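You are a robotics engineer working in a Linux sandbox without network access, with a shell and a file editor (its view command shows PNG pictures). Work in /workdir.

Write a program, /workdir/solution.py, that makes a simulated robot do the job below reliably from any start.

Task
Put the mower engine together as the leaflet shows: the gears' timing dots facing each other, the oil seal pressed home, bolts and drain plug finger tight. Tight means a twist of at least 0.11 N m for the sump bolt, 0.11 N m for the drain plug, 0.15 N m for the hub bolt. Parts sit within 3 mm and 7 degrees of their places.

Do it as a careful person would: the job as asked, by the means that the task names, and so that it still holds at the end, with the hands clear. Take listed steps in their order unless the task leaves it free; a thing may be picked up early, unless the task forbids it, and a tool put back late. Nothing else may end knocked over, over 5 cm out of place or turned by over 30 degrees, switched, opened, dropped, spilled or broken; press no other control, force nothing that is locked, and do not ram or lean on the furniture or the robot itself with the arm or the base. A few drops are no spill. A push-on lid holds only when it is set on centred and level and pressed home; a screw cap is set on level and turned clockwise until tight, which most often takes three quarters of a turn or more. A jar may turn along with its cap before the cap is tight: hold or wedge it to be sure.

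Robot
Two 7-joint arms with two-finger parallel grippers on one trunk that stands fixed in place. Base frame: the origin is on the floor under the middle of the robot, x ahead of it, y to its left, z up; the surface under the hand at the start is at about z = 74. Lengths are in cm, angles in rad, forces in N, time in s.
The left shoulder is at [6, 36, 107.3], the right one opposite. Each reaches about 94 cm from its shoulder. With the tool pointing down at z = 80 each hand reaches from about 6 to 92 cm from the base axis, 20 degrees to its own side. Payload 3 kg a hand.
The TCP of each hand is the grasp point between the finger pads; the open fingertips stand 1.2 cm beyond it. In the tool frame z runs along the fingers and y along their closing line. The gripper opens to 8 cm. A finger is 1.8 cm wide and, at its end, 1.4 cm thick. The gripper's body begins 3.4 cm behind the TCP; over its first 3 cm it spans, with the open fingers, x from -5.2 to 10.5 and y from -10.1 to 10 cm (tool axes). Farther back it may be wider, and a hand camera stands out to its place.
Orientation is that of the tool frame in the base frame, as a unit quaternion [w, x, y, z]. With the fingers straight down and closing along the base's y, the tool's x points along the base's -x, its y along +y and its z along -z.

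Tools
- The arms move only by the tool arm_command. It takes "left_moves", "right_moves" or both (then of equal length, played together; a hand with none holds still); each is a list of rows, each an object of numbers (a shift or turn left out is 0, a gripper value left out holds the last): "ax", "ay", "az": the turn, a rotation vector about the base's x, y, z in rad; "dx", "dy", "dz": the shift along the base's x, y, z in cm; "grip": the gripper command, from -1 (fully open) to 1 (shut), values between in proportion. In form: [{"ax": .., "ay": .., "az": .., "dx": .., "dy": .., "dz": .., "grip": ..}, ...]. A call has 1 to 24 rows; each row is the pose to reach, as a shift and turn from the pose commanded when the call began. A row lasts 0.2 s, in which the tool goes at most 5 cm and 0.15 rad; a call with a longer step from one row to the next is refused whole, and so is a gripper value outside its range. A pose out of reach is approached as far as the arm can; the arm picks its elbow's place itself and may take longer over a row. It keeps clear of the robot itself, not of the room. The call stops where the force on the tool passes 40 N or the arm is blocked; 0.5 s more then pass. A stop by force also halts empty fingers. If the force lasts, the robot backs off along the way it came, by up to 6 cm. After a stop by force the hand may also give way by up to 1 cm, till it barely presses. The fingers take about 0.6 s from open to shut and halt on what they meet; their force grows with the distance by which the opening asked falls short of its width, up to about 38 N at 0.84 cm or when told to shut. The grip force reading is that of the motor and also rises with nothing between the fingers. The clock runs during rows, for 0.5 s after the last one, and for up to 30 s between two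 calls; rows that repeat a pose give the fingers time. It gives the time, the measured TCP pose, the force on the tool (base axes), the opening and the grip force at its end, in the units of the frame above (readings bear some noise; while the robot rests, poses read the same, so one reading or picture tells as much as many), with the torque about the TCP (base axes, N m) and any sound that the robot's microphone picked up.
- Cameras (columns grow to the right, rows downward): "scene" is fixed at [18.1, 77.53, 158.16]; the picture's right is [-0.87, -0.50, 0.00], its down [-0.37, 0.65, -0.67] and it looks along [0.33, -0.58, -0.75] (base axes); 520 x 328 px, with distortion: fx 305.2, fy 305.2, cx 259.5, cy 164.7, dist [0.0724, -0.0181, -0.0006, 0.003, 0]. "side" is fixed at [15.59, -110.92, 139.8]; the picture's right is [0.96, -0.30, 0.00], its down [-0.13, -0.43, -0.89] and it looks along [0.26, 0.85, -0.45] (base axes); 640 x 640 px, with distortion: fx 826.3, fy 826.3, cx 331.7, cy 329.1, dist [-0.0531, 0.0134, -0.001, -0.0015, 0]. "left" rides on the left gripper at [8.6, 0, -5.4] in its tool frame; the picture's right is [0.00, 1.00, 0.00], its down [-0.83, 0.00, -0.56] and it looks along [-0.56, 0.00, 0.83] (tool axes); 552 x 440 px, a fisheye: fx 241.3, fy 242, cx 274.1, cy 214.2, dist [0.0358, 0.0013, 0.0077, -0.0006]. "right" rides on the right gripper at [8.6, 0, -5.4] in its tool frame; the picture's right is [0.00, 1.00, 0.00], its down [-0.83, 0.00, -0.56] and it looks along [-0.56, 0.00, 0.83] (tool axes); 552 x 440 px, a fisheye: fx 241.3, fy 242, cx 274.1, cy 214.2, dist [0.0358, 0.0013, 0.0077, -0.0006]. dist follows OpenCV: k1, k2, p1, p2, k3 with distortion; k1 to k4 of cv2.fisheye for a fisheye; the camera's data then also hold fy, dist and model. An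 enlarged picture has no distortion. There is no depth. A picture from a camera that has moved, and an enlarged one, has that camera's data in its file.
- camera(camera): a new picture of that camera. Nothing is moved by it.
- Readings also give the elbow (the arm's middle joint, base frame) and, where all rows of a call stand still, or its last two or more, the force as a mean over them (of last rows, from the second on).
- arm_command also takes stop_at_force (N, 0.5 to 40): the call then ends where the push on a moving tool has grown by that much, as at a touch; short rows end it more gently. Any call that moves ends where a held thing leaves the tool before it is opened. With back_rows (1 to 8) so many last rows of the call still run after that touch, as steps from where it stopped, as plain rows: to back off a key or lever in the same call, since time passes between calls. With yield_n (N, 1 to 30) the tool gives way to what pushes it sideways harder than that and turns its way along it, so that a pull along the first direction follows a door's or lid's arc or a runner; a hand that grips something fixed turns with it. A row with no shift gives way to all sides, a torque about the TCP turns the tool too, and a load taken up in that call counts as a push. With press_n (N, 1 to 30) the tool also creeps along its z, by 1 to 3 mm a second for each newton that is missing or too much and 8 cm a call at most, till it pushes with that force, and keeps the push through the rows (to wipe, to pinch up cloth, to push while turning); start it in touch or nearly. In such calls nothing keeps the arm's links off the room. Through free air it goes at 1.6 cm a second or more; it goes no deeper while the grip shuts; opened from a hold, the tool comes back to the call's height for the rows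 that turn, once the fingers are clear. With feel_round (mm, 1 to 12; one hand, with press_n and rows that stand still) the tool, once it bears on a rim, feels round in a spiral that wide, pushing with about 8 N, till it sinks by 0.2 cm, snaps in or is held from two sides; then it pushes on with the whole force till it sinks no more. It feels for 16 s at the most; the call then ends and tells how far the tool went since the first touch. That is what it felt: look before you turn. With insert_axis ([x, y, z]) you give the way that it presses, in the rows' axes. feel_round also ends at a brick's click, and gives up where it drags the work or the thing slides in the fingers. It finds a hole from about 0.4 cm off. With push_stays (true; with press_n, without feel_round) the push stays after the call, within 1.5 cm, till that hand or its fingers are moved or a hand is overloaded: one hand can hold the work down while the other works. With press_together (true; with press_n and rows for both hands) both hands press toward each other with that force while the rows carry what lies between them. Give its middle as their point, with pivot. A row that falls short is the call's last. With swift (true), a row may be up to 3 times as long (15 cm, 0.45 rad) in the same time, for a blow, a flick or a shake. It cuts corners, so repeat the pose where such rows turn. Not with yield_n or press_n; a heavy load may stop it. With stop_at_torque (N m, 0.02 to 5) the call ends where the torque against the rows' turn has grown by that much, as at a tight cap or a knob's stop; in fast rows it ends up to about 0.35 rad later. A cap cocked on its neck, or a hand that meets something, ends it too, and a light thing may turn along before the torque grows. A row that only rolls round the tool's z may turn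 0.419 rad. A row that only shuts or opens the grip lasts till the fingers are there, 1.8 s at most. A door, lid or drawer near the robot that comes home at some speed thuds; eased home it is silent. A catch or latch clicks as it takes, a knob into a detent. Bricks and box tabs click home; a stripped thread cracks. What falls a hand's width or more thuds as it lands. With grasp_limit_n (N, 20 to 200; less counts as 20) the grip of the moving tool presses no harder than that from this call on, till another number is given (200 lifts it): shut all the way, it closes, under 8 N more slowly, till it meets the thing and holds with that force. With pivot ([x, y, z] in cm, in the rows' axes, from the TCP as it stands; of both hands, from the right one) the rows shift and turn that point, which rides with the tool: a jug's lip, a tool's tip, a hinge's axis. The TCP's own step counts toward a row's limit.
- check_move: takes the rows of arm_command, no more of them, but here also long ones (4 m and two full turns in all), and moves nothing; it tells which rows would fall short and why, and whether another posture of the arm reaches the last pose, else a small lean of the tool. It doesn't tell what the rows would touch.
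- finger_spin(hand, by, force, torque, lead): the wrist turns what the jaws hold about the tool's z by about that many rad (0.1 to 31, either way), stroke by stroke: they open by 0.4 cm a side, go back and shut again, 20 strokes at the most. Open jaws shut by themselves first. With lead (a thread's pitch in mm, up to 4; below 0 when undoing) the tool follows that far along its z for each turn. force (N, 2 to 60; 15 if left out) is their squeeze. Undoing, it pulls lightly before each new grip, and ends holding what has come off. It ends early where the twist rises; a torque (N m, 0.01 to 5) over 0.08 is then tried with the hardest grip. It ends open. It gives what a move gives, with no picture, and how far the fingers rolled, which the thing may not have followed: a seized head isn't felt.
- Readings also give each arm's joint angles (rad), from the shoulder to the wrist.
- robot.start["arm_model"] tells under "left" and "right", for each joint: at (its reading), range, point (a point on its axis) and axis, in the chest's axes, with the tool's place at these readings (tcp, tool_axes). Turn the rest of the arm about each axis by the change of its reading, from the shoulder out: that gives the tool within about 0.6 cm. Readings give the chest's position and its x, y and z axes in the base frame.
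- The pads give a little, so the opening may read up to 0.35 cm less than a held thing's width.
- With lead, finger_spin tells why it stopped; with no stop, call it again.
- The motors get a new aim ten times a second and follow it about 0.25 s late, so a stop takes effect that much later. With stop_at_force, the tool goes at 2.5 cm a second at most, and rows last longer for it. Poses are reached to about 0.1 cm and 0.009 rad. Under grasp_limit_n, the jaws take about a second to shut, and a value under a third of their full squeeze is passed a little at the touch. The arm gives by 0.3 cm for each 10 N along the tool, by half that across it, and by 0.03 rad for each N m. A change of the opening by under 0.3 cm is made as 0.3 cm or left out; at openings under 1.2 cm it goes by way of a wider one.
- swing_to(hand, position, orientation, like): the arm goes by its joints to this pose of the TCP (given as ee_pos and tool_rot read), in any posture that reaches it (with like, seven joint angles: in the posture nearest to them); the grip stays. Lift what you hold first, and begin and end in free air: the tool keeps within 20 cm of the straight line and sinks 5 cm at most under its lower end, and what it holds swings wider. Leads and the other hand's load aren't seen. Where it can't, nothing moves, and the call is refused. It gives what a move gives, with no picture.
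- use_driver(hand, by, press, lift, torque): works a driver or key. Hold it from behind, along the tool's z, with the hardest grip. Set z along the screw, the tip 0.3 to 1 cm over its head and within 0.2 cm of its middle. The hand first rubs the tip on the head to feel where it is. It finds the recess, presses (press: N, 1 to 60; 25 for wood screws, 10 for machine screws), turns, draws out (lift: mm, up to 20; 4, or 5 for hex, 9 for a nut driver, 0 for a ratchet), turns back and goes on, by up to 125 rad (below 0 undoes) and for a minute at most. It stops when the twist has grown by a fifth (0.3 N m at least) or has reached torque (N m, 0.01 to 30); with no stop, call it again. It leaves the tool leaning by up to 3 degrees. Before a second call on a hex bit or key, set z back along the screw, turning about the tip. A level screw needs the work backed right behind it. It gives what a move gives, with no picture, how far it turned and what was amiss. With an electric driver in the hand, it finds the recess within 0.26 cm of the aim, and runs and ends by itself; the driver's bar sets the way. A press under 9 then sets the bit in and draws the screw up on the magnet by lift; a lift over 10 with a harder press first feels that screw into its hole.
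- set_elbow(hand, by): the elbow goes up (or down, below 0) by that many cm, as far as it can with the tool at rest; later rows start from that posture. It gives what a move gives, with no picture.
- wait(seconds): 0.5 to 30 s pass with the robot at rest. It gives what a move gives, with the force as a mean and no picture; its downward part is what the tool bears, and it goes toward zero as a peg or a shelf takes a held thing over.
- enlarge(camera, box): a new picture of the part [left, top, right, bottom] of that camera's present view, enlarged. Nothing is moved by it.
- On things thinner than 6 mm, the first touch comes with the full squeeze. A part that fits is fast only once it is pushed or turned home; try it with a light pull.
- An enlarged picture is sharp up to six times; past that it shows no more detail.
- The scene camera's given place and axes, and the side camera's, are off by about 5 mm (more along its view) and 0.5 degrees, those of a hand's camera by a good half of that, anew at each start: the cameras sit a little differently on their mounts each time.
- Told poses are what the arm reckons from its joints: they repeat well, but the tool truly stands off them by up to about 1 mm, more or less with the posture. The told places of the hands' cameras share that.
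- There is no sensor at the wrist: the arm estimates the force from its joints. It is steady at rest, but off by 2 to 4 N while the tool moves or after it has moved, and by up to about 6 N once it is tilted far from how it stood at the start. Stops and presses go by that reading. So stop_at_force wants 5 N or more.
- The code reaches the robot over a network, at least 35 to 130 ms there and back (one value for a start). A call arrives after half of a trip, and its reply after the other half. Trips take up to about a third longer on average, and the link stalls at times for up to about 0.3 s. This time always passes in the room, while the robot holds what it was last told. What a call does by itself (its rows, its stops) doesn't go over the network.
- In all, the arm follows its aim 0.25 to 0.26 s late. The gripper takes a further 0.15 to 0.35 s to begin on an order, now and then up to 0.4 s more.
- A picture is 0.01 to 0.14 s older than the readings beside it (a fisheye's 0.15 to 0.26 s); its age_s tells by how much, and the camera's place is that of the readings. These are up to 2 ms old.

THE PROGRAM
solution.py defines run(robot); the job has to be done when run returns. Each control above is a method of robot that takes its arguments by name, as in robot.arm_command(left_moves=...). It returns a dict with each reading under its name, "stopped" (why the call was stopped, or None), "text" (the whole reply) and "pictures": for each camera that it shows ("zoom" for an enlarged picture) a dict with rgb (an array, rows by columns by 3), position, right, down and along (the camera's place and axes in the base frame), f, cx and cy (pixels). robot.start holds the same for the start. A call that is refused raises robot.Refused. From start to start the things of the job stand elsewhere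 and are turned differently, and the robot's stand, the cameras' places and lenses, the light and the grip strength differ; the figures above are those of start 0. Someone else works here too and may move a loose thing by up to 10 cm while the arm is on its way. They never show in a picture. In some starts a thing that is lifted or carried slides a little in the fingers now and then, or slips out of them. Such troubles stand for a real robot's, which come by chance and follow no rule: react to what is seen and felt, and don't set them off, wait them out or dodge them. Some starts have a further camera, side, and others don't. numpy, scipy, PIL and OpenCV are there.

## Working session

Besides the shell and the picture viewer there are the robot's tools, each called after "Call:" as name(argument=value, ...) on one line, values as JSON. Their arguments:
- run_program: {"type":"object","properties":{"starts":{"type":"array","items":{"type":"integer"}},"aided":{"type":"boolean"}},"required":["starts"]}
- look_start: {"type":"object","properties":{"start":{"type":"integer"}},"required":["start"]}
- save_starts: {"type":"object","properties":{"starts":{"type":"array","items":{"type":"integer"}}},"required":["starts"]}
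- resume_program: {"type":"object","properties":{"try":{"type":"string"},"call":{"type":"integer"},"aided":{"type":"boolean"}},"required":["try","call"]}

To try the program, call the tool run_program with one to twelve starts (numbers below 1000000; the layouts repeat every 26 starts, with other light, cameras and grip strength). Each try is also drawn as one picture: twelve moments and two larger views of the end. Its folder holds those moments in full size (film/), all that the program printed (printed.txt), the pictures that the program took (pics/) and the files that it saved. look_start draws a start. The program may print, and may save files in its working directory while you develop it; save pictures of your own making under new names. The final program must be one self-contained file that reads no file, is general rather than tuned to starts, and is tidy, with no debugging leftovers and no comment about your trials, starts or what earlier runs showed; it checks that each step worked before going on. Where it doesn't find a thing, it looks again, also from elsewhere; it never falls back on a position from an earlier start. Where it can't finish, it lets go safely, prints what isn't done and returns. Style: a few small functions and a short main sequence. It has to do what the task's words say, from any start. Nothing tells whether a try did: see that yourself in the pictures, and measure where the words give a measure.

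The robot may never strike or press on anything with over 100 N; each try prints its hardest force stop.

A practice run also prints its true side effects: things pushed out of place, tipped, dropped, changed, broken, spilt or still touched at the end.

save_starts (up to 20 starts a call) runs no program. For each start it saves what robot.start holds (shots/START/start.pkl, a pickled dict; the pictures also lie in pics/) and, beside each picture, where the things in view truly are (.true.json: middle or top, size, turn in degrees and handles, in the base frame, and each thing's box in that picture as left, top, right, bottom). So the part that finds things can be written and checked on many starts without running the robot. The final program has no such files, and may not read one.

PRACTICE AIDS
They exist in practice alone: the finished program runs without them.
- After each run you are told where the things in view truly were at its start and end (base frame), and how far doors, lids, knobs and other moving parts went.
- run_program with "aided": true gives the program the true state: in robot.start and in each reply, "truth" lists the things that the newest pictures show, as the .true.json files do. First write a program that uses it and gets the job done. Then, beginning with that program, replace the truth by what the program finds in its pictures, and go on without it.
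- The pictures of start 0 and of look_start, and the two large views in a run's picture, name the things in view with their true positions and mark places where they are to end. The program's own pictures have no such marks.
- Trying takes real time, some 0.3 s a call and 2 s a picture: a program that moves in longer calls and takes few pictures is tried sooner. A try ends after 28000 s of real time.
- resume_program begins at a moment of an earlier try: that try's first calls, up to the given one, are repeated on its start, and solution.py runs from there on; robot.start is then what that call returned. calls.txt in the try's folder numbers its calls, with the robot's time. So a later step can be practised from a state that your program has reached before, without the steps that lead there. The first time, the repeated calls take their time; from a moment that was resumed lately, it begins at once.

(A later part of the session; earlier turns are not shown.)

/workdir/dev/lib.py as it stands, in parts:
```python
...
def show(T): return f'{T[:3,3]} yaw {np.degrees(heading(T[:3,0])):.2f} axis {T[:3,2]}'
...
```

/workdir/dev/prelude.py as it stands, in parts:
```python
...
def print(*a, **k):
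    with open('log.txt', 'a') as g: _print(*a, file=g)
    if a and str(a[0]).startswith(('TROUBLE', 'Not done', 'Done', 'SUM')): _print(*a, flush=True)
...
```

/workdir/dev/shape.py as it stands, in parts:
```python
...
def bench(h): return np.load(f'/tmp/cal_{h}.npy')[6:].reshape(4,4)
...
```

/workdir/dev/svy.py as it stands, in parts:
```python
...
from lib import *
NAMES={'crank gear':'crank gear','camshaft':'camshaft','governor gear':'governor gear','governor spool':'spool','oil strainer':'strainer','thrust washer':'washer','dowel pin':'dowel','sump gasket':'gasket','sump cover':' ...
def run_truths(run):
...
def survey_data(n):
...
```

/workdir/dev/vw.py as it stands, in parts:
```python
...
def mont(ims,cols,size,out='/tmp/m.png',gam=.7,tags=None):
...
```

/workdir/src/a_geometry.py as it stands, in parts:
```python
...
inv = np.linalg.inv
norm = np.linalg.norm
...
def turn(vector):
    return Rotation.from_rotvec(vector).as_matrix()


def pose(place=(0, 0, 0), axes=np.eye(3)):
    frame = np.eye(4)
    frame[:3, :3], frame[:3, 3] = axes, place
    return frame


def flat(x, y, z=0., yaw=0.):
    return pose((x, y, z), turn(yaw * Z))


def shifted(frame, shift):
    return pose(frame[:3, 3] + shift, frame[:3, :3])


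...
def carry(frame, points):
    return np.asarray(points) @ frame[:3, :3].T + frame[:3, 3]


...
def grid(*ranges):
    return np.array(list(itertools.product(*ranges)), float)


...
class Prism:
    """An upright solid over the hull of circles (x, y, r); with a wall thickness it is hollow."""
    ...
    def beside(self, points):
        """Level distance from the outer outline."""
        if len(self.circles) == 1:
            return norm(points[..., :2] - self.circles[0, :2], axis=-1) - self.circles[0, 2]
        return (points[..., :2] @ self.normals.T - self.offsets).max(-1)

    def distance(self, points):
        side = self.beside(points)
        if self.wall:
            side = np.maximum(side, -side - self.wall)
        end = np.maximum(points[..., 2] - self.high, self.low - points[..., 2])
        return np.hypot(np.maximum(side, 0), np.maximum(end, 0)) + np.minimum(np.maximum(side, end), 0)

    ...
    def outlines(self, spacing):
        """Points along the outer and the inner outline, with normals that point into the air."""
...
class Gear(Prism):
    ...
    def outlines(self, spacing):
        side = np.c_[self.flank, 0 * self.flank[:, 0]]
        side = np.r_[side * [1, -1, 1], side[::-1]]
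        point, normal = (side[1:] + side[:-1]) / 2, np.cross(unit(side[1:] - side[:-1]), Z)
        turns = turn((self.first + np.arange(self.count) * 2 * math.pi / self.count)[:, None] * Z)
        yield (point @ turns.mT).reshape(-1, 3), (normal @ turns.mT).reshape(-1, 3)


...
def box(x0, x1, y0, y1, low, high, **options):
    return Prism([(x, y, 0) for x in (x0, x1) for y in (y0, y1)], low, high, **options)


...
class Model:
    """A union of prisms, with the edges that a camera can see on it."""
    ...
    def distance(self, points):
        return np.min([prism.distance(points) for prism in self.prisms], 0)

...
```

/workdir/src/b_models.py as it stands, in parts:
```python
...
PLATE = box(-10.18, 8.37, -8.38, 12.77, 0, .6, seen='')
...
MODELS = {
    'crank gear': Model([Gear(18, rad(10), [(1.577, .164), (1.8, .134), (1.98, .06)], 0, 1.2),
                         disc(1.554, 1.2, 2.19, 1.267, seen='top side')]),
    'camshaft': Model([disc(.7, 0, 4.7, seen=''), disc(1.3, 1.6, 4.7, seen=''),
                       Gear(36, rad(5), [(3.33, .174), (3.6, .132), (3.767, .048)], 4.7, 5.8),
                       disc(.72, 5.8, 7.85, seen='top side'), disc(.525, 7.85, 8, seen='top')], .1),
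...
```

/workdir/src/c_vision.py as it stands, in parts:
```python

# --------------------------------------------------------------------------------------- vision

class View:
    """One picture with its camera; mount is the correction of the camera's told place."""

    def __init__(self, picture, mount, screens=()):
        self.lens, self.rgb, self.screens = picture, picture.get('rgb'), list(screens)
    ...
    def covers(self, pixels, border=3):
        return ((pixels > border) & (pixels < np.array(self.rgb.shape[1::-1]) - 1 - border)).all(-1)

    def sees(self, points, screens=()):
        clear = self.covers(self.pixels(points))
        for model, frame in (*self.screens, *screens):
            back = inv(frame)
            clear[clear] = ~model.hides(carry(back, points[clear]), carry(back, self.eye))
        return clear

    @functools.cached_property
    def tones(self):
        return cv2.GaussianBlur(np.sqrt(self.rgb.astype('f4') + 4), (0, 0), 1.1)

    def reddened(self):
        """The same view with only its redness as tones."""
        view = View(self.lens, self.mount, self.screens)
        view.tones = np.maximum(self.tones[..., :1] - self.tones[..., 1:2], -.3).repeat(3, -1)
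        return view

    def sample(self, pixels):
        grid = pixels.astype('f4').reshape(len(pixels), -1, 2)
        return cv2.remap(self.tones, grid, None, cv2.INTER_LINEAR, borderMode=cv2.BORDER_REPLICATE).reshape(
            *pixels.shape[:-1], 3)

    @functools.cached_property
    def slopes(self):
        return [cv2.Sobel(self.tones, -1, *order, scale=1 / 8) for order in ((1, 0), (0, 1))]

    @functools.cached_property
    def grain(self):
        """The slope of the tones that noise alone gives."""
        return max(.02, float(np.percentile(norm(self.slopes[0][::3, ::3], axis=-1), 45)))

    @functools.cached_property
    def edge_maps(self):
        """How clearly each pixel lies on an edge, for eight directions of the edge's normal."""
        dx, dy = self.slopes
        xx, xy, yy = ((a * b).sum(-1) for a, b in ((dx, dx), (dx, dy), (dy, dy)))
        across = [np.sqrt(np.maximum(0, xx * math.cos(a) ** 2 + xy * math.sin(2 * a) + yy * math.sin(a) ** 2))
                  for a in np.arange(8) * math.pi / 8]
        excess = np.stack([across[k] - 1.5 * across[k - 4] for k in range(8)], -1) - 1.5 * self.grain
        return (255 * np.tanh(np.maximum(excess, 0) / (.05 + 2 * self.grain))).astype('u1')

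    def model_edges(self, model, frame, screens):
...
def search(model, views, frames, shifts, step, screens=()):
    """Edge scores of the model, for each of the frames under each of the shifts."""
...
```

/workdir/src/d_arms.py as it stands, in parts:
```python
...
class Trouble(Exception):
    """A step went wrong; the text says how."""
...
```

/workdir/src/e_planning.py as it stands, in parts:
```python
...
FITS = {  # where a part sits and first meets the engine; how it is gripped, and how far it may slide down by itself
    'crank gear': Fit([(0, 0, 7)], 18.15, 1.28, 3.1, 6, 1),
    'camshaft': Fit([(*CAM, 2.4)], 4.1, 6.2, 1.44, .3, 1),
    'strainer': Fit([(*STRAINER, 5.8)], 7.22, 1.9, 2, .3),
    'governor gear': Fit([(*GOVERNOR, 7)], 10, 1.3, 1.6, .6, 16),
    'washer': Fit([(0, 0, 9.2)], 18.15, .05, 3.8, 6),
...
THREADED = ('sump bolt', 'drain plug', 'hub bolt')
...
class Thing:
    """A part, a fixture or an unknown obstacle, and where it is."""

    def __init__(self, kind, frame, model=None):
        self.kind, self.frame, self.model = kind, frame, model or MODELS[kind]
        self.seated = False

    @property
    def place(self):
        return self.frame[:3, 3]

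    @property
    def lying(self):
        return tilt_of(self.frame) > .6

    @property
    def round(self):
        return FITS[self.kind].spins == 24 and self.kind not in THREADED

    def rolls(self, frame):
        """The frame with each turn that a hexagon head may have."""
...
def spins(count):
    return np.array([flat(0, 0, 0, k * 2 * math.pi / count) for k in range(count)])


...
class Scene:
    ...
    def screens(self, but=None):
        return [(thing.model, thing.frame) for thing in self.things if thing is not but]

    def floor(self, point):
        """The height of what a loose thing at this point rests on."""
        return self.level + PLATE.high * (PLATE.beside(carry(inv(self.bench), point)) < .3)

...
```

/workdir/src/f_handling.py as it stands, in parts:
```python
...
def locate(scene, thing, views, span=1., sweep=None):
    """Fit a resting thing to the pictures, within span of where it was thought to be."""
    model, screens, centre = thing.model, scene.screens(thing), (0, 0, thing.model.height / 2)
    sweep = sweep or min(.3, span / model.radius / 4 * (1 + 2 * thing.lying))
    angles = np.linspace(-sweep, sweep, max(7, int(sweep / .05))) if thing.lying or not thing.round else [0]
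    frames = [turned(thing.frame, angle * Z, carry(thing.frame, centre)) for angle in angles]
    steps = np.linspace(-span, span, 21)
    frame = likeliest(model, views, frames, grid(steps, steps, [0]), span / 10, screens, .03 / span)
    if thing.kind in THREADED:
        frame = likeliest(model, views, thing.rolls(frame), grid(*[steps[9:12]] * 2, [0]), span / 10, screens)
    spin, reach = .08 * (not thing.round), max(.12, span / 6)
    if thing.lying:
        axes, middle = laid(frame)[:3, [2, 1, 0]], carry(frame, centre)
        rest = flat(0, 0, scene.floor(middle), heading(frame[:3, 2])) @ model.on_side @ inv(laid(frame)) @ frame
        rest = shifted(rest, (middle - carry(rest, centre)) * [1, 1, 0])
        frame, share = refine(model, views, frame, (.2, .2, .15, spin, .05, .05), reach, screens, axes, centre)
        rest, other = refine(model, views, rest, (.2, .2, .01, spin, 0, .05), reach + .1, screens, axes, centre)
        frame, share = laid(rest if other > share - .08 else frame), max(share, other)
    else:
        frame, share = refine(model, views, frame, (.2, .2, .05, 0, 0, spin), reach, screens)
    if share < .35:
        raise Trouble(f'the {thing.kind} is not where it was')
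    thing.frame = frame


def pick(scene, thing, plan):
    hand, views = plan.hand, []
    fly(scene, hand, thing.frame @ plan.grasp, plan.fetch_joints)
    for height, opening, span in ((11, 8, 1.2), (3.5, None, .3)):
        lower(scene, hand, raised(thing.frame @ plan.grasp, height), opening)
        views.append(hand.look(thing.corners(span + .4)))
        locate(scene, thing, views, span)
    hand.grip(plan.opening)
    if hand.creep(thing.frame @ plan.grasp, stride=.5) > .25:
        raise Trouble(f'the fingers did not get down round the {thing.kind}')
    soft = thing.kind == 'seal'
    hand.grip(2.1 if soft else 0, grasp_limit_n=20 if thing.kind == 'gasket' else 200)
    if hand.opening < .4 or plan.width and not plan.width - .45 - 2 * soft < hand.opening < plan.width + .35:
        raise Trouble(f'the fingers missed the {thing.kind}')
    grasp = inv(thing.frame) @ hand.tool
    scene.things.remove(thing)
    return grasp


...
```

```bash
cd /workdir; cat dev/vw.py; cd dev && cat > /tmp/a.py <<'E'
from svy import *
sc,vs,T=survey_data(2)
print([(v.rgb.shape,v.hand,np.round(v.eye-sc.bench[:3,3]).tolist(),round(v.lens['f'])) for v in vs])
ims=[cv2.resize(v.rgb,(500,500)) for v in vs]
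im=np.vstack([np.hstack(ims[:4]),np.hstack(ims[4:])])
cv2.imwrite('/tmp/m.png',im[...,::-1])
for t in T: print(t['name'],np.round(np.array(t['centre'])-sc.bench[:3,3],1),t['yaw'],t['tilt'])
E
PYTHONPATH=. python3 /tmp/a.py
```

```text
import sys,pickle,numpy as np,cv2,re
def load(run):
    return {s['tag']:s for s in pickle.load(open(f'/workdir/runs/{run}/shots.pkl','rb'))}
def mont(ims,cols,size,out='/tmp/m.png',gam=.7,tags=None):
    o=[]
    for i,m in enumerate(ims):
        s=size/max(m.shape[:2]); m=cv2.resize(m,None,fx=s,fy=s,interpolation=cv2.INTER_AREA if s<1 else cv2.INTER_CUBIC)
        m=(255*(np.clip(m,0,255)/255.)**gam).astype('uint8')
        if tags: cv2.putText(m,str(tags[i]),(3,14),0,.5,(255,255,0),1)
        o.append(m)
    h=max(m.shape[0] for m in o); w=max(m.shape[1] for m in o)
    W=np.zeros((h*((len(o)+cols-1)//cols),w*cols,3),'uint8')
    for i,m in enumerate(o): W[i//cols*h:i//cols*h+m.shape[0],i%cols*w:i%cols*w+m.shape[1]]=m
    cv2.imwrite(out,W[...,::-1])
if __name__=='__main__':
    S=load(sys.argv[1]); tags=[t for t in S if re.fullmatch(sys.argv[4],t)]
    mont([S[t]['c']['rgb'] for t in tags],int(sys.argv[2]),int(sys.argv[3]),tags=tags,out=sys.argv[5] if len(sys.argv)>5 else '/tmp/m.png')Traceback (most recent call last):
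  File "/tmp/a.py", line 1, in <module>
    from svy import *
  File "/workdir/dev/svy.py", line 2, in <module>
    from lib import *
  File "/workdir/dev/lib.py", line 5, in <module>
    exec(compile(open(f).read(),f,'exec'),globals())
    ~~~~^^^^^^^^^^^^^^^^^^^^^^^^^^^^^^^^^^^^^^^^^^^^
  File "/workdir/src/a_geometry.py", line 11, in <module>
    import cv2
ModuleNotFoundError: No module named 'cv2'
```

```bash
cd /workdir/dev && echo $PYTHONPATH; cat > /workdir/dev/r <<'E'
#!/bin/sh
PYTHONPATH=$PYTHONPATH:/workdir/dev exec python3 "$@"
E
chmod +x r; ./r /tmp/a.py
```

```text
[((552, 552, 3), 'right', [-14.0, -40.0, 39.0], 426), ((552, 552, 3), 'right', [18.0, -40.0, 42.0], 500), ((552, 552, 3), 'right', [18.0, -10.0, 42.0], 467), ((552, 552, 3), 'right', [-14.0, -10.0, 42.0], 447), ((552, 552, 3), 'right', [-14.0, 19.0, 42.0], 423), ((552, 552, 3), 'left', [18.0, 19.0, 42.0], 485), ((552, 552, 3), 'left', [18.0, 49.0, 42.0], 518), ((552, 552, 3), 'left', [-14.0, 50.0, 40.0], 455)]
crank gear [19.3 28.4  1.1] -41.0 0
camshaft [ 9.1 26.7  4. ] 89.0 0
governor gear [-14.6   7.2   1.1] 91.0 0
governor spool [18.9 -0.7  0.7] 136.0 0
oil strainer [  3.9 -46.5   1.5] -74.0 0
thrust washer [-13.4 -21.4   1.5] -90.0 0
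dowel pin [-16.1  -7.7   1.2] -157.0 0
dowel pin [  2.2 -40.7   1.2] 67.0 0
sump gasket [  8.2 -26.7   1.3] -90.0 0
sump cover [-7.6 25.8  2.6] -99.0 0
drive pulley [20.6 45.6  0.9] -170.0 0
drive hub [ 9.  17.9  1.6] -176.0 0
oil seal [13.9  8.9  0.4] -129.0 0
sump bolt [ -4.4 -13.1   0.6] -175.0 83
sump bolt [15.7  5.5  1. ] -63.0 96
sump bolt [ -7.7 -17.6   0.6] 120.0 83
```

View /tmp/m.png

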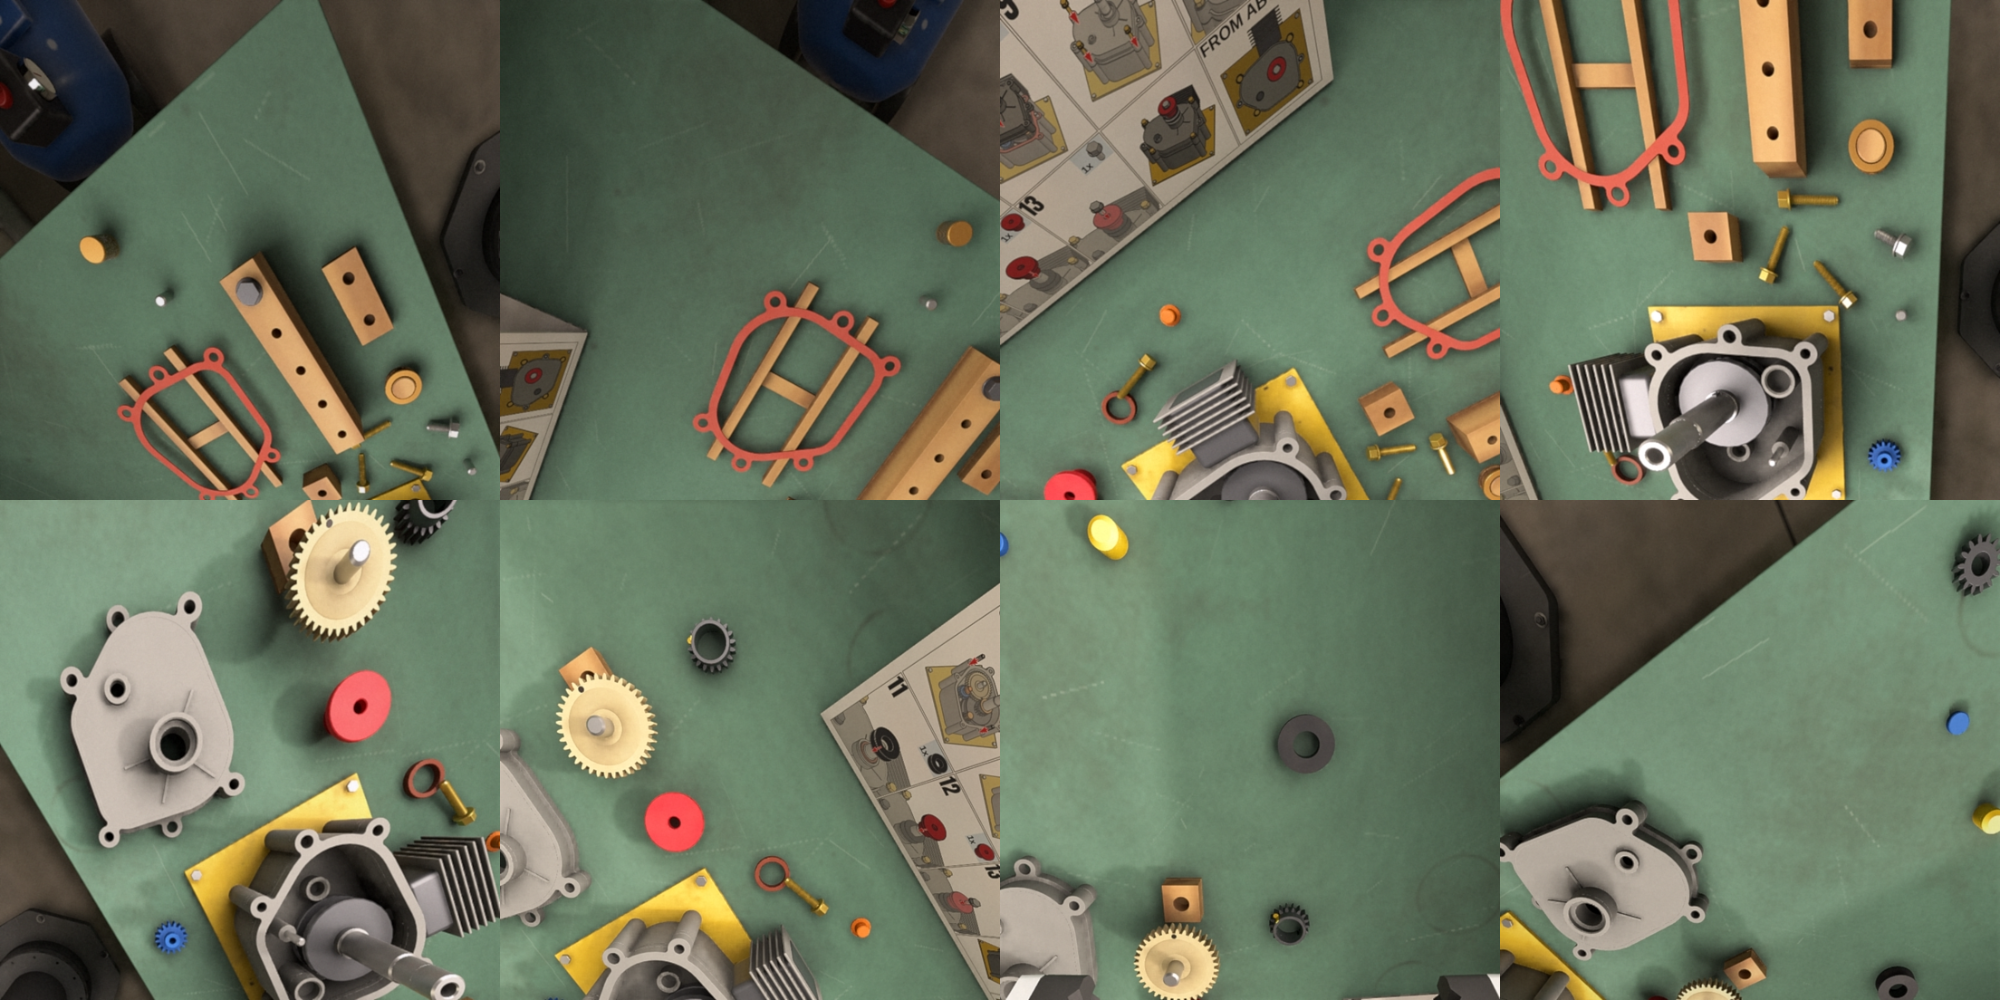

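```bash
cd /workdir && python3 - <<'E'
import re
p='src/c_vision.py'; s=open(p).read()
s=s.replace('''# --------------------------------------------------------------------------------------- vision

''','''# --------------------------------------------------------------------------------------- vision

TOP_HUE = np.array([-.115, .098])


''')
s=s.replace('''    def reddened(self):''','''    @functools.cached_property
    def hues(self):
        """Log ratios of red to green and of green to blue, balanced on the green bench top."""
        hues = -np.diff(np.log(self.tones), axis=-1)
        green = (hues[..., 0] < -.05) & (hues[..., 1] > 0)
        return hues - (np.median(hues[green], 0) - TOP_HUE) if green.mean() > .1 else hues

    def likeness(self, hue):
        """How well each pixel has a hue, from 0 to 1."""
        hue = np.array(hue)
        nearest = np.clip(self.hues @ hue / (hue @ hue), .6, 1.4)[..., None] * hue
        return np.exp(-(norm(self.hues - nearest, axis=-1) / (.065 + .15 * norm(hue))) ** 2)

    def outlined(self, screens, margin=.2):
        """Which pixels show the screens, or lie within a margin of them."""
        covered = np.zeros(self.rgb.shape[:2], 'u1')
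        for model, frame in screens:
            for prism in model.prisms:
                rims = [carry(frame, np.r_[rim + prism.low * Z, rim + prism.high * Z] + margin * np.r_[out, out])
                        for rim, out in prism.outlines(1.)]
                rims = [rim[(rim - self.eye) @ self.frame[:3, 2] > 1] for rim in rims[:1 + (prism.high < 1)]]
                if min(map(len, rims)) > 2:
                    shapes = [cv2.convexHull(self.pixels(rim).round().astype('i4')) for rim in rims]
                    cv2.fillPoly(covered, shapes, 1)
        return covered > 0

    def reddened(self):''')
open(p,'w').write(s)

p='src/f_handling.py'; s=open(p).read()
s=s.replace('''    if share < .35:
        raise Trouble(f'the {thing.kind} is not where it was')
    thing.frame = frame
''','''    thing.frame = frame if share > .35 else thing.frame
    return share
''')
s=s.replace('''    """Fit a resting thing to the pictures, within span of where it was thought to be."""''','''    """Fit a resting thing to the pictures, within span of its known place; returns the share of edges that fit."""''')
s=s.replace('''        locate(scene, thing, views, span)
''','''        if locate(scene, thing, views, span) < .4:
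            raise Trouble(f'the {thing.kind} is not where it was')
''')
open(p,'w').write(s)
E
cat > src/h_recognise.py <<'E'


# ---------------------------------------------------------------------------------- recognition

GREY = (.01, .03)
HUES = {'strainer': (.165, .35), 'washer': (.16, .33), 'sump bolt': (.11, .44), 'spool': (.28, .42),
        'seal': (.265, .12), 'hub': (.61, 0), 'governor gear': (-.245, -.24), 'camshaft': (.064, .167),
        'gasket': (.4, .05)}
HOLDERS = {'washer': [(-13.5, -21.3, 1.4)], 'gasket': [(9.7, -29, 1.2)], 'drain plug': [(-5.97, -37.3, 3.53)],
           'camshaft': [(9, 31.2, .4)]}
LEAFLET = Model([box(k, 26.4 - k, -21, 21, 0, min(26.6, 2 * k + 2), seen='') for k in range(13)])


def chart(scene, step):
    """A grid of spots over the bench top."""
    xs, ys = np.arange(-24, 52, step), np.arange(-54, 74, step)
    return carry(scene.bench, grid(xs, ys, [0])).reshape(len(xs), len(ys), 3)


def gather(views, images, points):
    """The pictures' values at the points, one layer for each view; nan where a view doesn't tell."""
    values = np.full((len(views), *points.shape[:-1]), np.nan, 'f4')
    for layer, view, image in zip(values, views, images):
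        pixels = view.pixels(points)
        inside = view.covers(pixels)
        u, v = (pixels[inside] + .5).astype(int).T
        layer[inside] = image[v, u]
    return values


def average(values, axis=0, least=1):
    return np.nansum(values, axis) / np.maximum(np.isfinite(values).sum(axis), least)


def widened(mask, cells):
    size = 2 * math.ceil(cells) + 1
    return cv2.dilate(mask.astype('u1'), cv2.getStructuringElement(cv2.MORPH_ELLIPSE, (size, size))) > 0


def flesh(model):
    """Some points well inside a model."""
    points = np.concatenate([rim - out * min(prism.wall or prism.radius, .7) / 2 + (prism.low + prism.high) / 2 * Z
                             for prism in model.prisms if prism.high - prism.low > .1
                             for rim, out in [next(Prism.outlines(prism, .5))]])
    return points[::1 + len(points) // 50]


def resting_poses(kind):
    """The ways that a part may rest, with its middle above the origin."""
    model = MODELS[kind]
    ways = [(np.eye(4), 60 if model.radius > 5 else 1)] * (kind not in THREADED)
    ways += [(model.on_side, 30)] * (kind in THREADED or model.height > 1.4 * model.radius and model.radius < 2)
    for frame, count in ways:
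        yield spins(count) @ shifted(frame, -carry(frame, model.height / 2 * Z) * [1, 1, 0])


class Survey:
    """Pictures of the bench, and what in them is not yet explained."""

    def __init__(self, scene, views):
        self.scene, self.views = scene, views
        self.hidden = [view.outlined(view.screens, .5) for view in views]
        self.green = [np.where(hidden, np.nan, (view.hues[..., 0] < -.06) & (view.hues[..., 1] > -.02))
                      for view, hidden in zip(views, self.hidden)]
        spots = chart(scene, .5)
        self.bare = (gather(views, self.green, spots) > 0).any(0)
        self.top = Prism(np.pad(spots[~widened(~self.bare, 2)][:, :2], ((0, 0), (0, 1))), 0, 0)
        self.explain([(Model([prism for prism in model.prisms if prism is not PLATE]), frame)
                      for model, frame in scene.screens()])

    def explain(self, screens):
        self.hidden = [hidden | view.outlined(screens) for view, hidden in zip(self.views, self.hidden)]

    def add(self, thing):
        self.scene.things.append(thing)
        self.explain([(thing.model, thing.frame)])

    def near(self, point):
        return [view for view in self.views if view.covers(view.pixels(point), 10)]

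    def find_leaflet(self):
        """The leaflet stands where a straight edge of its width bounds the bare top."""
        spots = chart(self.scene, .5)
        bare = cv2.GaussianBlur(self.bare.astype('f4'), (0, 0), 1)
        outside = np.r_[grid((-1.5, -.5), np.linspace(-21, 21, 15)), grid((.5, 2, 4), (-23, -21.7, 21.7, 23))]
        inside = np.r_[grid((.5, 1.5), np.linspace(-19, 19, 15)), grid((.5, 2, 4), (-20.3, -19, 19, 20.3))]
        places, options = grid(np.arange(12, 44, .5), np.arange(-24, 24, .5)), []
        for yaw in np.radians(np.arange(-30, 31, 1.5)):
            cells = ((places[:, None] + np.r_[outside, inside] @ turn(yaw * Z)[:2, :2].T + (24.25, 54.25)) * 2).astype(int)
            values = bare[tuple(np.moveaxis(np.clip(cells, 0, np.array(spots.shape[:2]) - 1), -1, 0))]
            scores = values[:, :len(outside)].mean(1) - values[:, len(outside):].mean(1)
            options.append((scores.max(), flat(*places[scores.argmax()], 0, yaw)))
        score, frame = max(options, key=lambda option: option[0])
        if score > .35:
            self.add(Thing('leaflet', self.scene.bench @ frame, LEAFLET))

    def sightings(self, kind, images):
        """Poses in which the pictures' colours and edges suggest a part, the likeliest first."""
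        model, found = MODELS[kind], []
        step, middle = np.clip(model.radius / 8, .3, .7), model.height / 2 * Z
        spots = chart(self.scene, step)
        spots[..., 2] = self.scene.floor(spots)
        for frames in resting_poses(kind):
            tinted = average(gather(self.views, images, spots + carry(frames[0], middle))) > .4
            shifts = spots[widened(tinted, max(0, model.distance(middle) / step + .5))]
            shifts = shifts[self.top.beside(shifts) < 1]
            scores = np.array([average(gather(self.views, images, carry(frame, flesh(model)) + shifts[:, None]),
                                       (0, 2), 30) for frame in frames])
            some = scores.max(0, initial=0) > .3
            shifts, scores = shifts[some], scores[:, some]
            edges = np.full((len(self.views), *scores.shape), np.nan)
            for layer, view in zip(edges, self.views):
                seen = view.covers(view.pixels(shifts + middle), 10)
                if seen.any():
                    centre = shifts[seen].mean(0)
                    layer[:, seen] = search(model, [view], pose(centre) @ frames, shifts[seen] - centre, step)
            scores += average(edges)
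            for _ in range(8 if len(shifts) else 0):
                k, j = np.unravel_index(scores.argmax(), scores.shape)
                found += [(scores[k, j], shifted(frames[k], shifts[j]))] * int(scores[k, j] > .6)
                scores[:, norm(shifts - shifts[j], axis=1) < max(1.2, model.height / 3)] = 0
        return [frame for _, frame in sorted(found, key=lambda sighting: -sighting[0])]

    def find(self, kind, count):
        """Add up to count parts of a kind to the scene."""
        scene, options = self.scene, []
        tints = [view.likeness(HUES.get(kind, GREY)) for view in self.views]
        held = [scene.bench @ flat(*at) for at in HOLDERS.get(kind, [])]
        for frame in held + self.sightings(kind, [np.where(hidden, np.nan, tint) for hidden, tint in zip(self.hidden, tints)]):
            thing = Thing(kind, frame)
            if views := self.near(thing.middle):
                share = locate(scene, thing, views, .6, .55 if kind == 'drain plug' else .2)
                tint = average(gather(self.views, tints, carry(thing.frame, flesh(thing.model))), None)
                options.append((share * tint ** .5, thing, share, tint))
        self.log = sorted(options, key=lambda option: -option[0])
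        for score, thing, *_ in self.log:
            points = carry(thing.frame, flesh(thing.model))
            inside = np.any([model.distance(carry(inv(frame), points)) < -.1 for model, frame in scene.screens()], 0)
            if count and score > .4 and inside.mean() < .3 + .5 * any(norm(thing.place - at[:3, 3]) < 1 for at in held):
                self.add(thing)
                count -= 1
E
python3 - <<'E'
p='/workdir/src/e_planning.py'; s=open(p).read()
s=s.replace('''    @property
    def lying(self):''','''    @property
    def middle(self):
        return carry(self.frame, self.model.height / 2 * Z)

    @property
    def lying(self):''')
open(p,'w').write(s)
E
cat > /tmp/a.py <<'E'
from svy import *
ORDER=['cover','camshaft','gasket','hub','pulley','crank gear','governor gear','washer','seal','strainer','spool','sump bolt','hub bolt','drain plug','dowel']
for n in map(int,sys.argv[1:]):
    sc,vs,T=survey_data(n); t0=time.time()
    S=Survey(sc,vs); S.find_leaflet(); print('LAYOUT',n,'leaflet',show(inv(sc.bench)@sc.things[-1].frame),round(time.time()-t0,1))
    for k in ORDER:
        t0=time.time(); n0=len(sc.things); S.find(k,len(FITS[k].seats)); tr=[np.array(t['centre']) for t in T if NAMES.get(t['name'])==k]
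        def d(th): return min([norm((th.middle-c)[:2]) for c in tr] or [-1])
        print(f' {k:13s} {time.time()-t0:4.1f}s', ' | '.join(f'{"*" if th in sc.things else ""}{"L" if th.lying else ""}{s:.2f}({a:.2f},{b:.2f}) d{d(th):.1f}' for s,th,a,b in S.log[:len(FITS[k].seats)+2]))
    ims=[]
    for v in vs:
        im=v.rgb.copy()
        for th in sc.things[2:]:
            m=v.outlined([(th.model,th.frame)]).astype('u1'); cv2.drawContours(im,cv2.findContours(m,cv2.RETR_LIST,1)[0],-1,(255,0,255),1)
            u=v.pixels(th.middle); cv2.putText(im,th.kind,(int(u[0])+10,int(u[1])-10),0,.45,(255,255,255),1)
        ims.append(im)
    mont(ims,4,500,f'/tmp/m{n}.png',1)
E
dev/r /tmp/a.py 2
```

```text
LAYOUT 2 leaflet [26.5 -1.5  0. ] yaw 4.50 axis [0. 0. 1.] 1.0Traceback (most recent call last):
  File "/tmp/a.py", line 7, in <module>
    t0=time.time(); n0=len(sc.things); S.find(k,len(FITS[k].seats)); tr=[np.array(t['centre']) for t in T if NAMES.get(t['name'])==k]
                                       ~~~~~~^^^^^^^^^^^^^^^^^^^^^^
  File "/workdir/src/h_recognise.py", line 129, in find
    for frame in held + self.sightings(kind, [np.where(hidden, np.nan, tint) for hidden, tint in zip(self.hidden, tints)]):
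                        ~~~~~~~~~~~~~~^^^^^^^^^^^^^^^^^^^^^^^^^^^^^^^^^^^^^^^^^^^^^^^^^^^^^^^^^^^^^^^^^^^^^^^^^^^^^^^^^^^^
  File "/workdir/src/h_recognise.py", line 103, in sightings
    for frames in resting_poses(kind):
                  ~~~~~~~~~~~~~^^^^^^
  File "/workdir/src/h_recognise.py", line 52, in resting_poses
    ways += [(model.on_side, 30)] * (kind in THREADED or model.height > 1.4 * model.radius and model.radius < 2)
            ~~~~~~~~~~~~~~~~~~~~~~^~~~~~~~~~~~~~~~~~~~~~~~~~~~~~~~~~~~~~~~~~~~~~~~~~~~~~~~~~~~~~~~~~~~~~~~~~~~~~
TypeError: can't multiply sequence by non-int of type 'numpy.bool'
```

```bash
cd /workdir && python3 - <<'E'
p='src/h_recognise.py'; s=open(p).read()
s=s.replace("ways += [(model.on_side, 30)] * (kind in THREADED or model.height > 1.4 * model.radius and model.radius < 2)","ways += [(model.on_side, 30)] if kind in ROLLERS else []")
s=s.replace("LEAFLET = ","ROLLERS = (*THREADED, 'dowel', 'strainer', 'spool')\nLEAFLET = ")
s=s.replace("inside.mean() < .3 + .5 * any(","inside.mean() < .3 + .5 * any(")
open(p,'w').write(s)
E
dev/r /tmp/a.py 2
```

```text
LAYOUT 2 leaflet [26.5 -1.5  0. ] yaw 4.50 axis [0. 0. 1.] 1.0
 cover          7.7s *0.71(0.73,0.95) d2.6 | 0.30(0.33,0.80) d2.4 | 0.28(0.31,0.80) d4.4
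 camshaft       3.3s *0.67(0.72,0.86) d0.3 | 0.26(0.30,0.74) d2.7 | 0.26(0.29,0.77) d2.9
 gasket         9.2s *0.81(0.88,0.86) d2.8 | 0.26(0.34,0.56) d3.0 | 0.23(0.34,0.43) d2.2
 hub            1.5s *0.56(0.57,0.96) d0.3 | 0.55(0.57,0.95) d0.3 | 0.42(0.43,0.94) d0.1
 pulley         1.1s *0.73(0.77,0.91) d0.2 | 0.67(0.70,0.90) d0.2 | 0.37(0.42,0.77) d0.5
 crank gear     1.0s *0.68(0.80,0.72) d0.2 | 0.34(0.49,0.49) d48.3 | 0.23(0.38,0.37) d47.7
 governor gear  2.0s *0.83(0.84,0.98) d0.2 | 0.53(0.56,0.89) d0.5 | 0.48(0.50,0.93) d0.3
 washer         1.5s *0.80(0.80,0.99) d0.1 | 0.21(0.35,0.35) d29.1 | 0.20(0.37,0.28) d35.6
 seal           0.4s *0.68(0.76,0.82) d0.3
 strainer       5.3s *0.75(0.77,0.94) d0.3 | L0.55(0.78,0.50) d41.7 | L0.44(0.45,0.97) d0.5
 spool          3.0s *0.60(0.66,0.83) d0.3 | L0.51(0.55,0.84) d0.3 | 0.39(0.48,0.68) d0.4
 sump bolt      8.3s *L0.62(0.65,0.91) d0.1 | *L0.61(0.66,0.85) d6.0 | *L0.56(0.62,0.83) d0.1 | L0.52(0.54,0.91) d8.2 | *L0.50(0.63,0.63) d0.1 | L0.40(0.44,0.80) d5.8
 hub bolt       4.7s *L0.57(0.64,0.77) d-1.0 | L0.49(0.57,0.75) d-1.0 | L0.38(0.44,0.72) d-1.0
 drain plug     4.8s *0.87(0.91,0.91) d-1.0 | L0.43(0.51,0.71) d-1.0 | L0.41(0.49,0.71) d-1.0
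 dowel          4.3s *0.55(0.66,0.69) d0.1 | *0.54(0.55,0.94) d72.2 | L0.53(0.57,0.87) d38.2 | L0.52(0.56,0.87) d43.3
```

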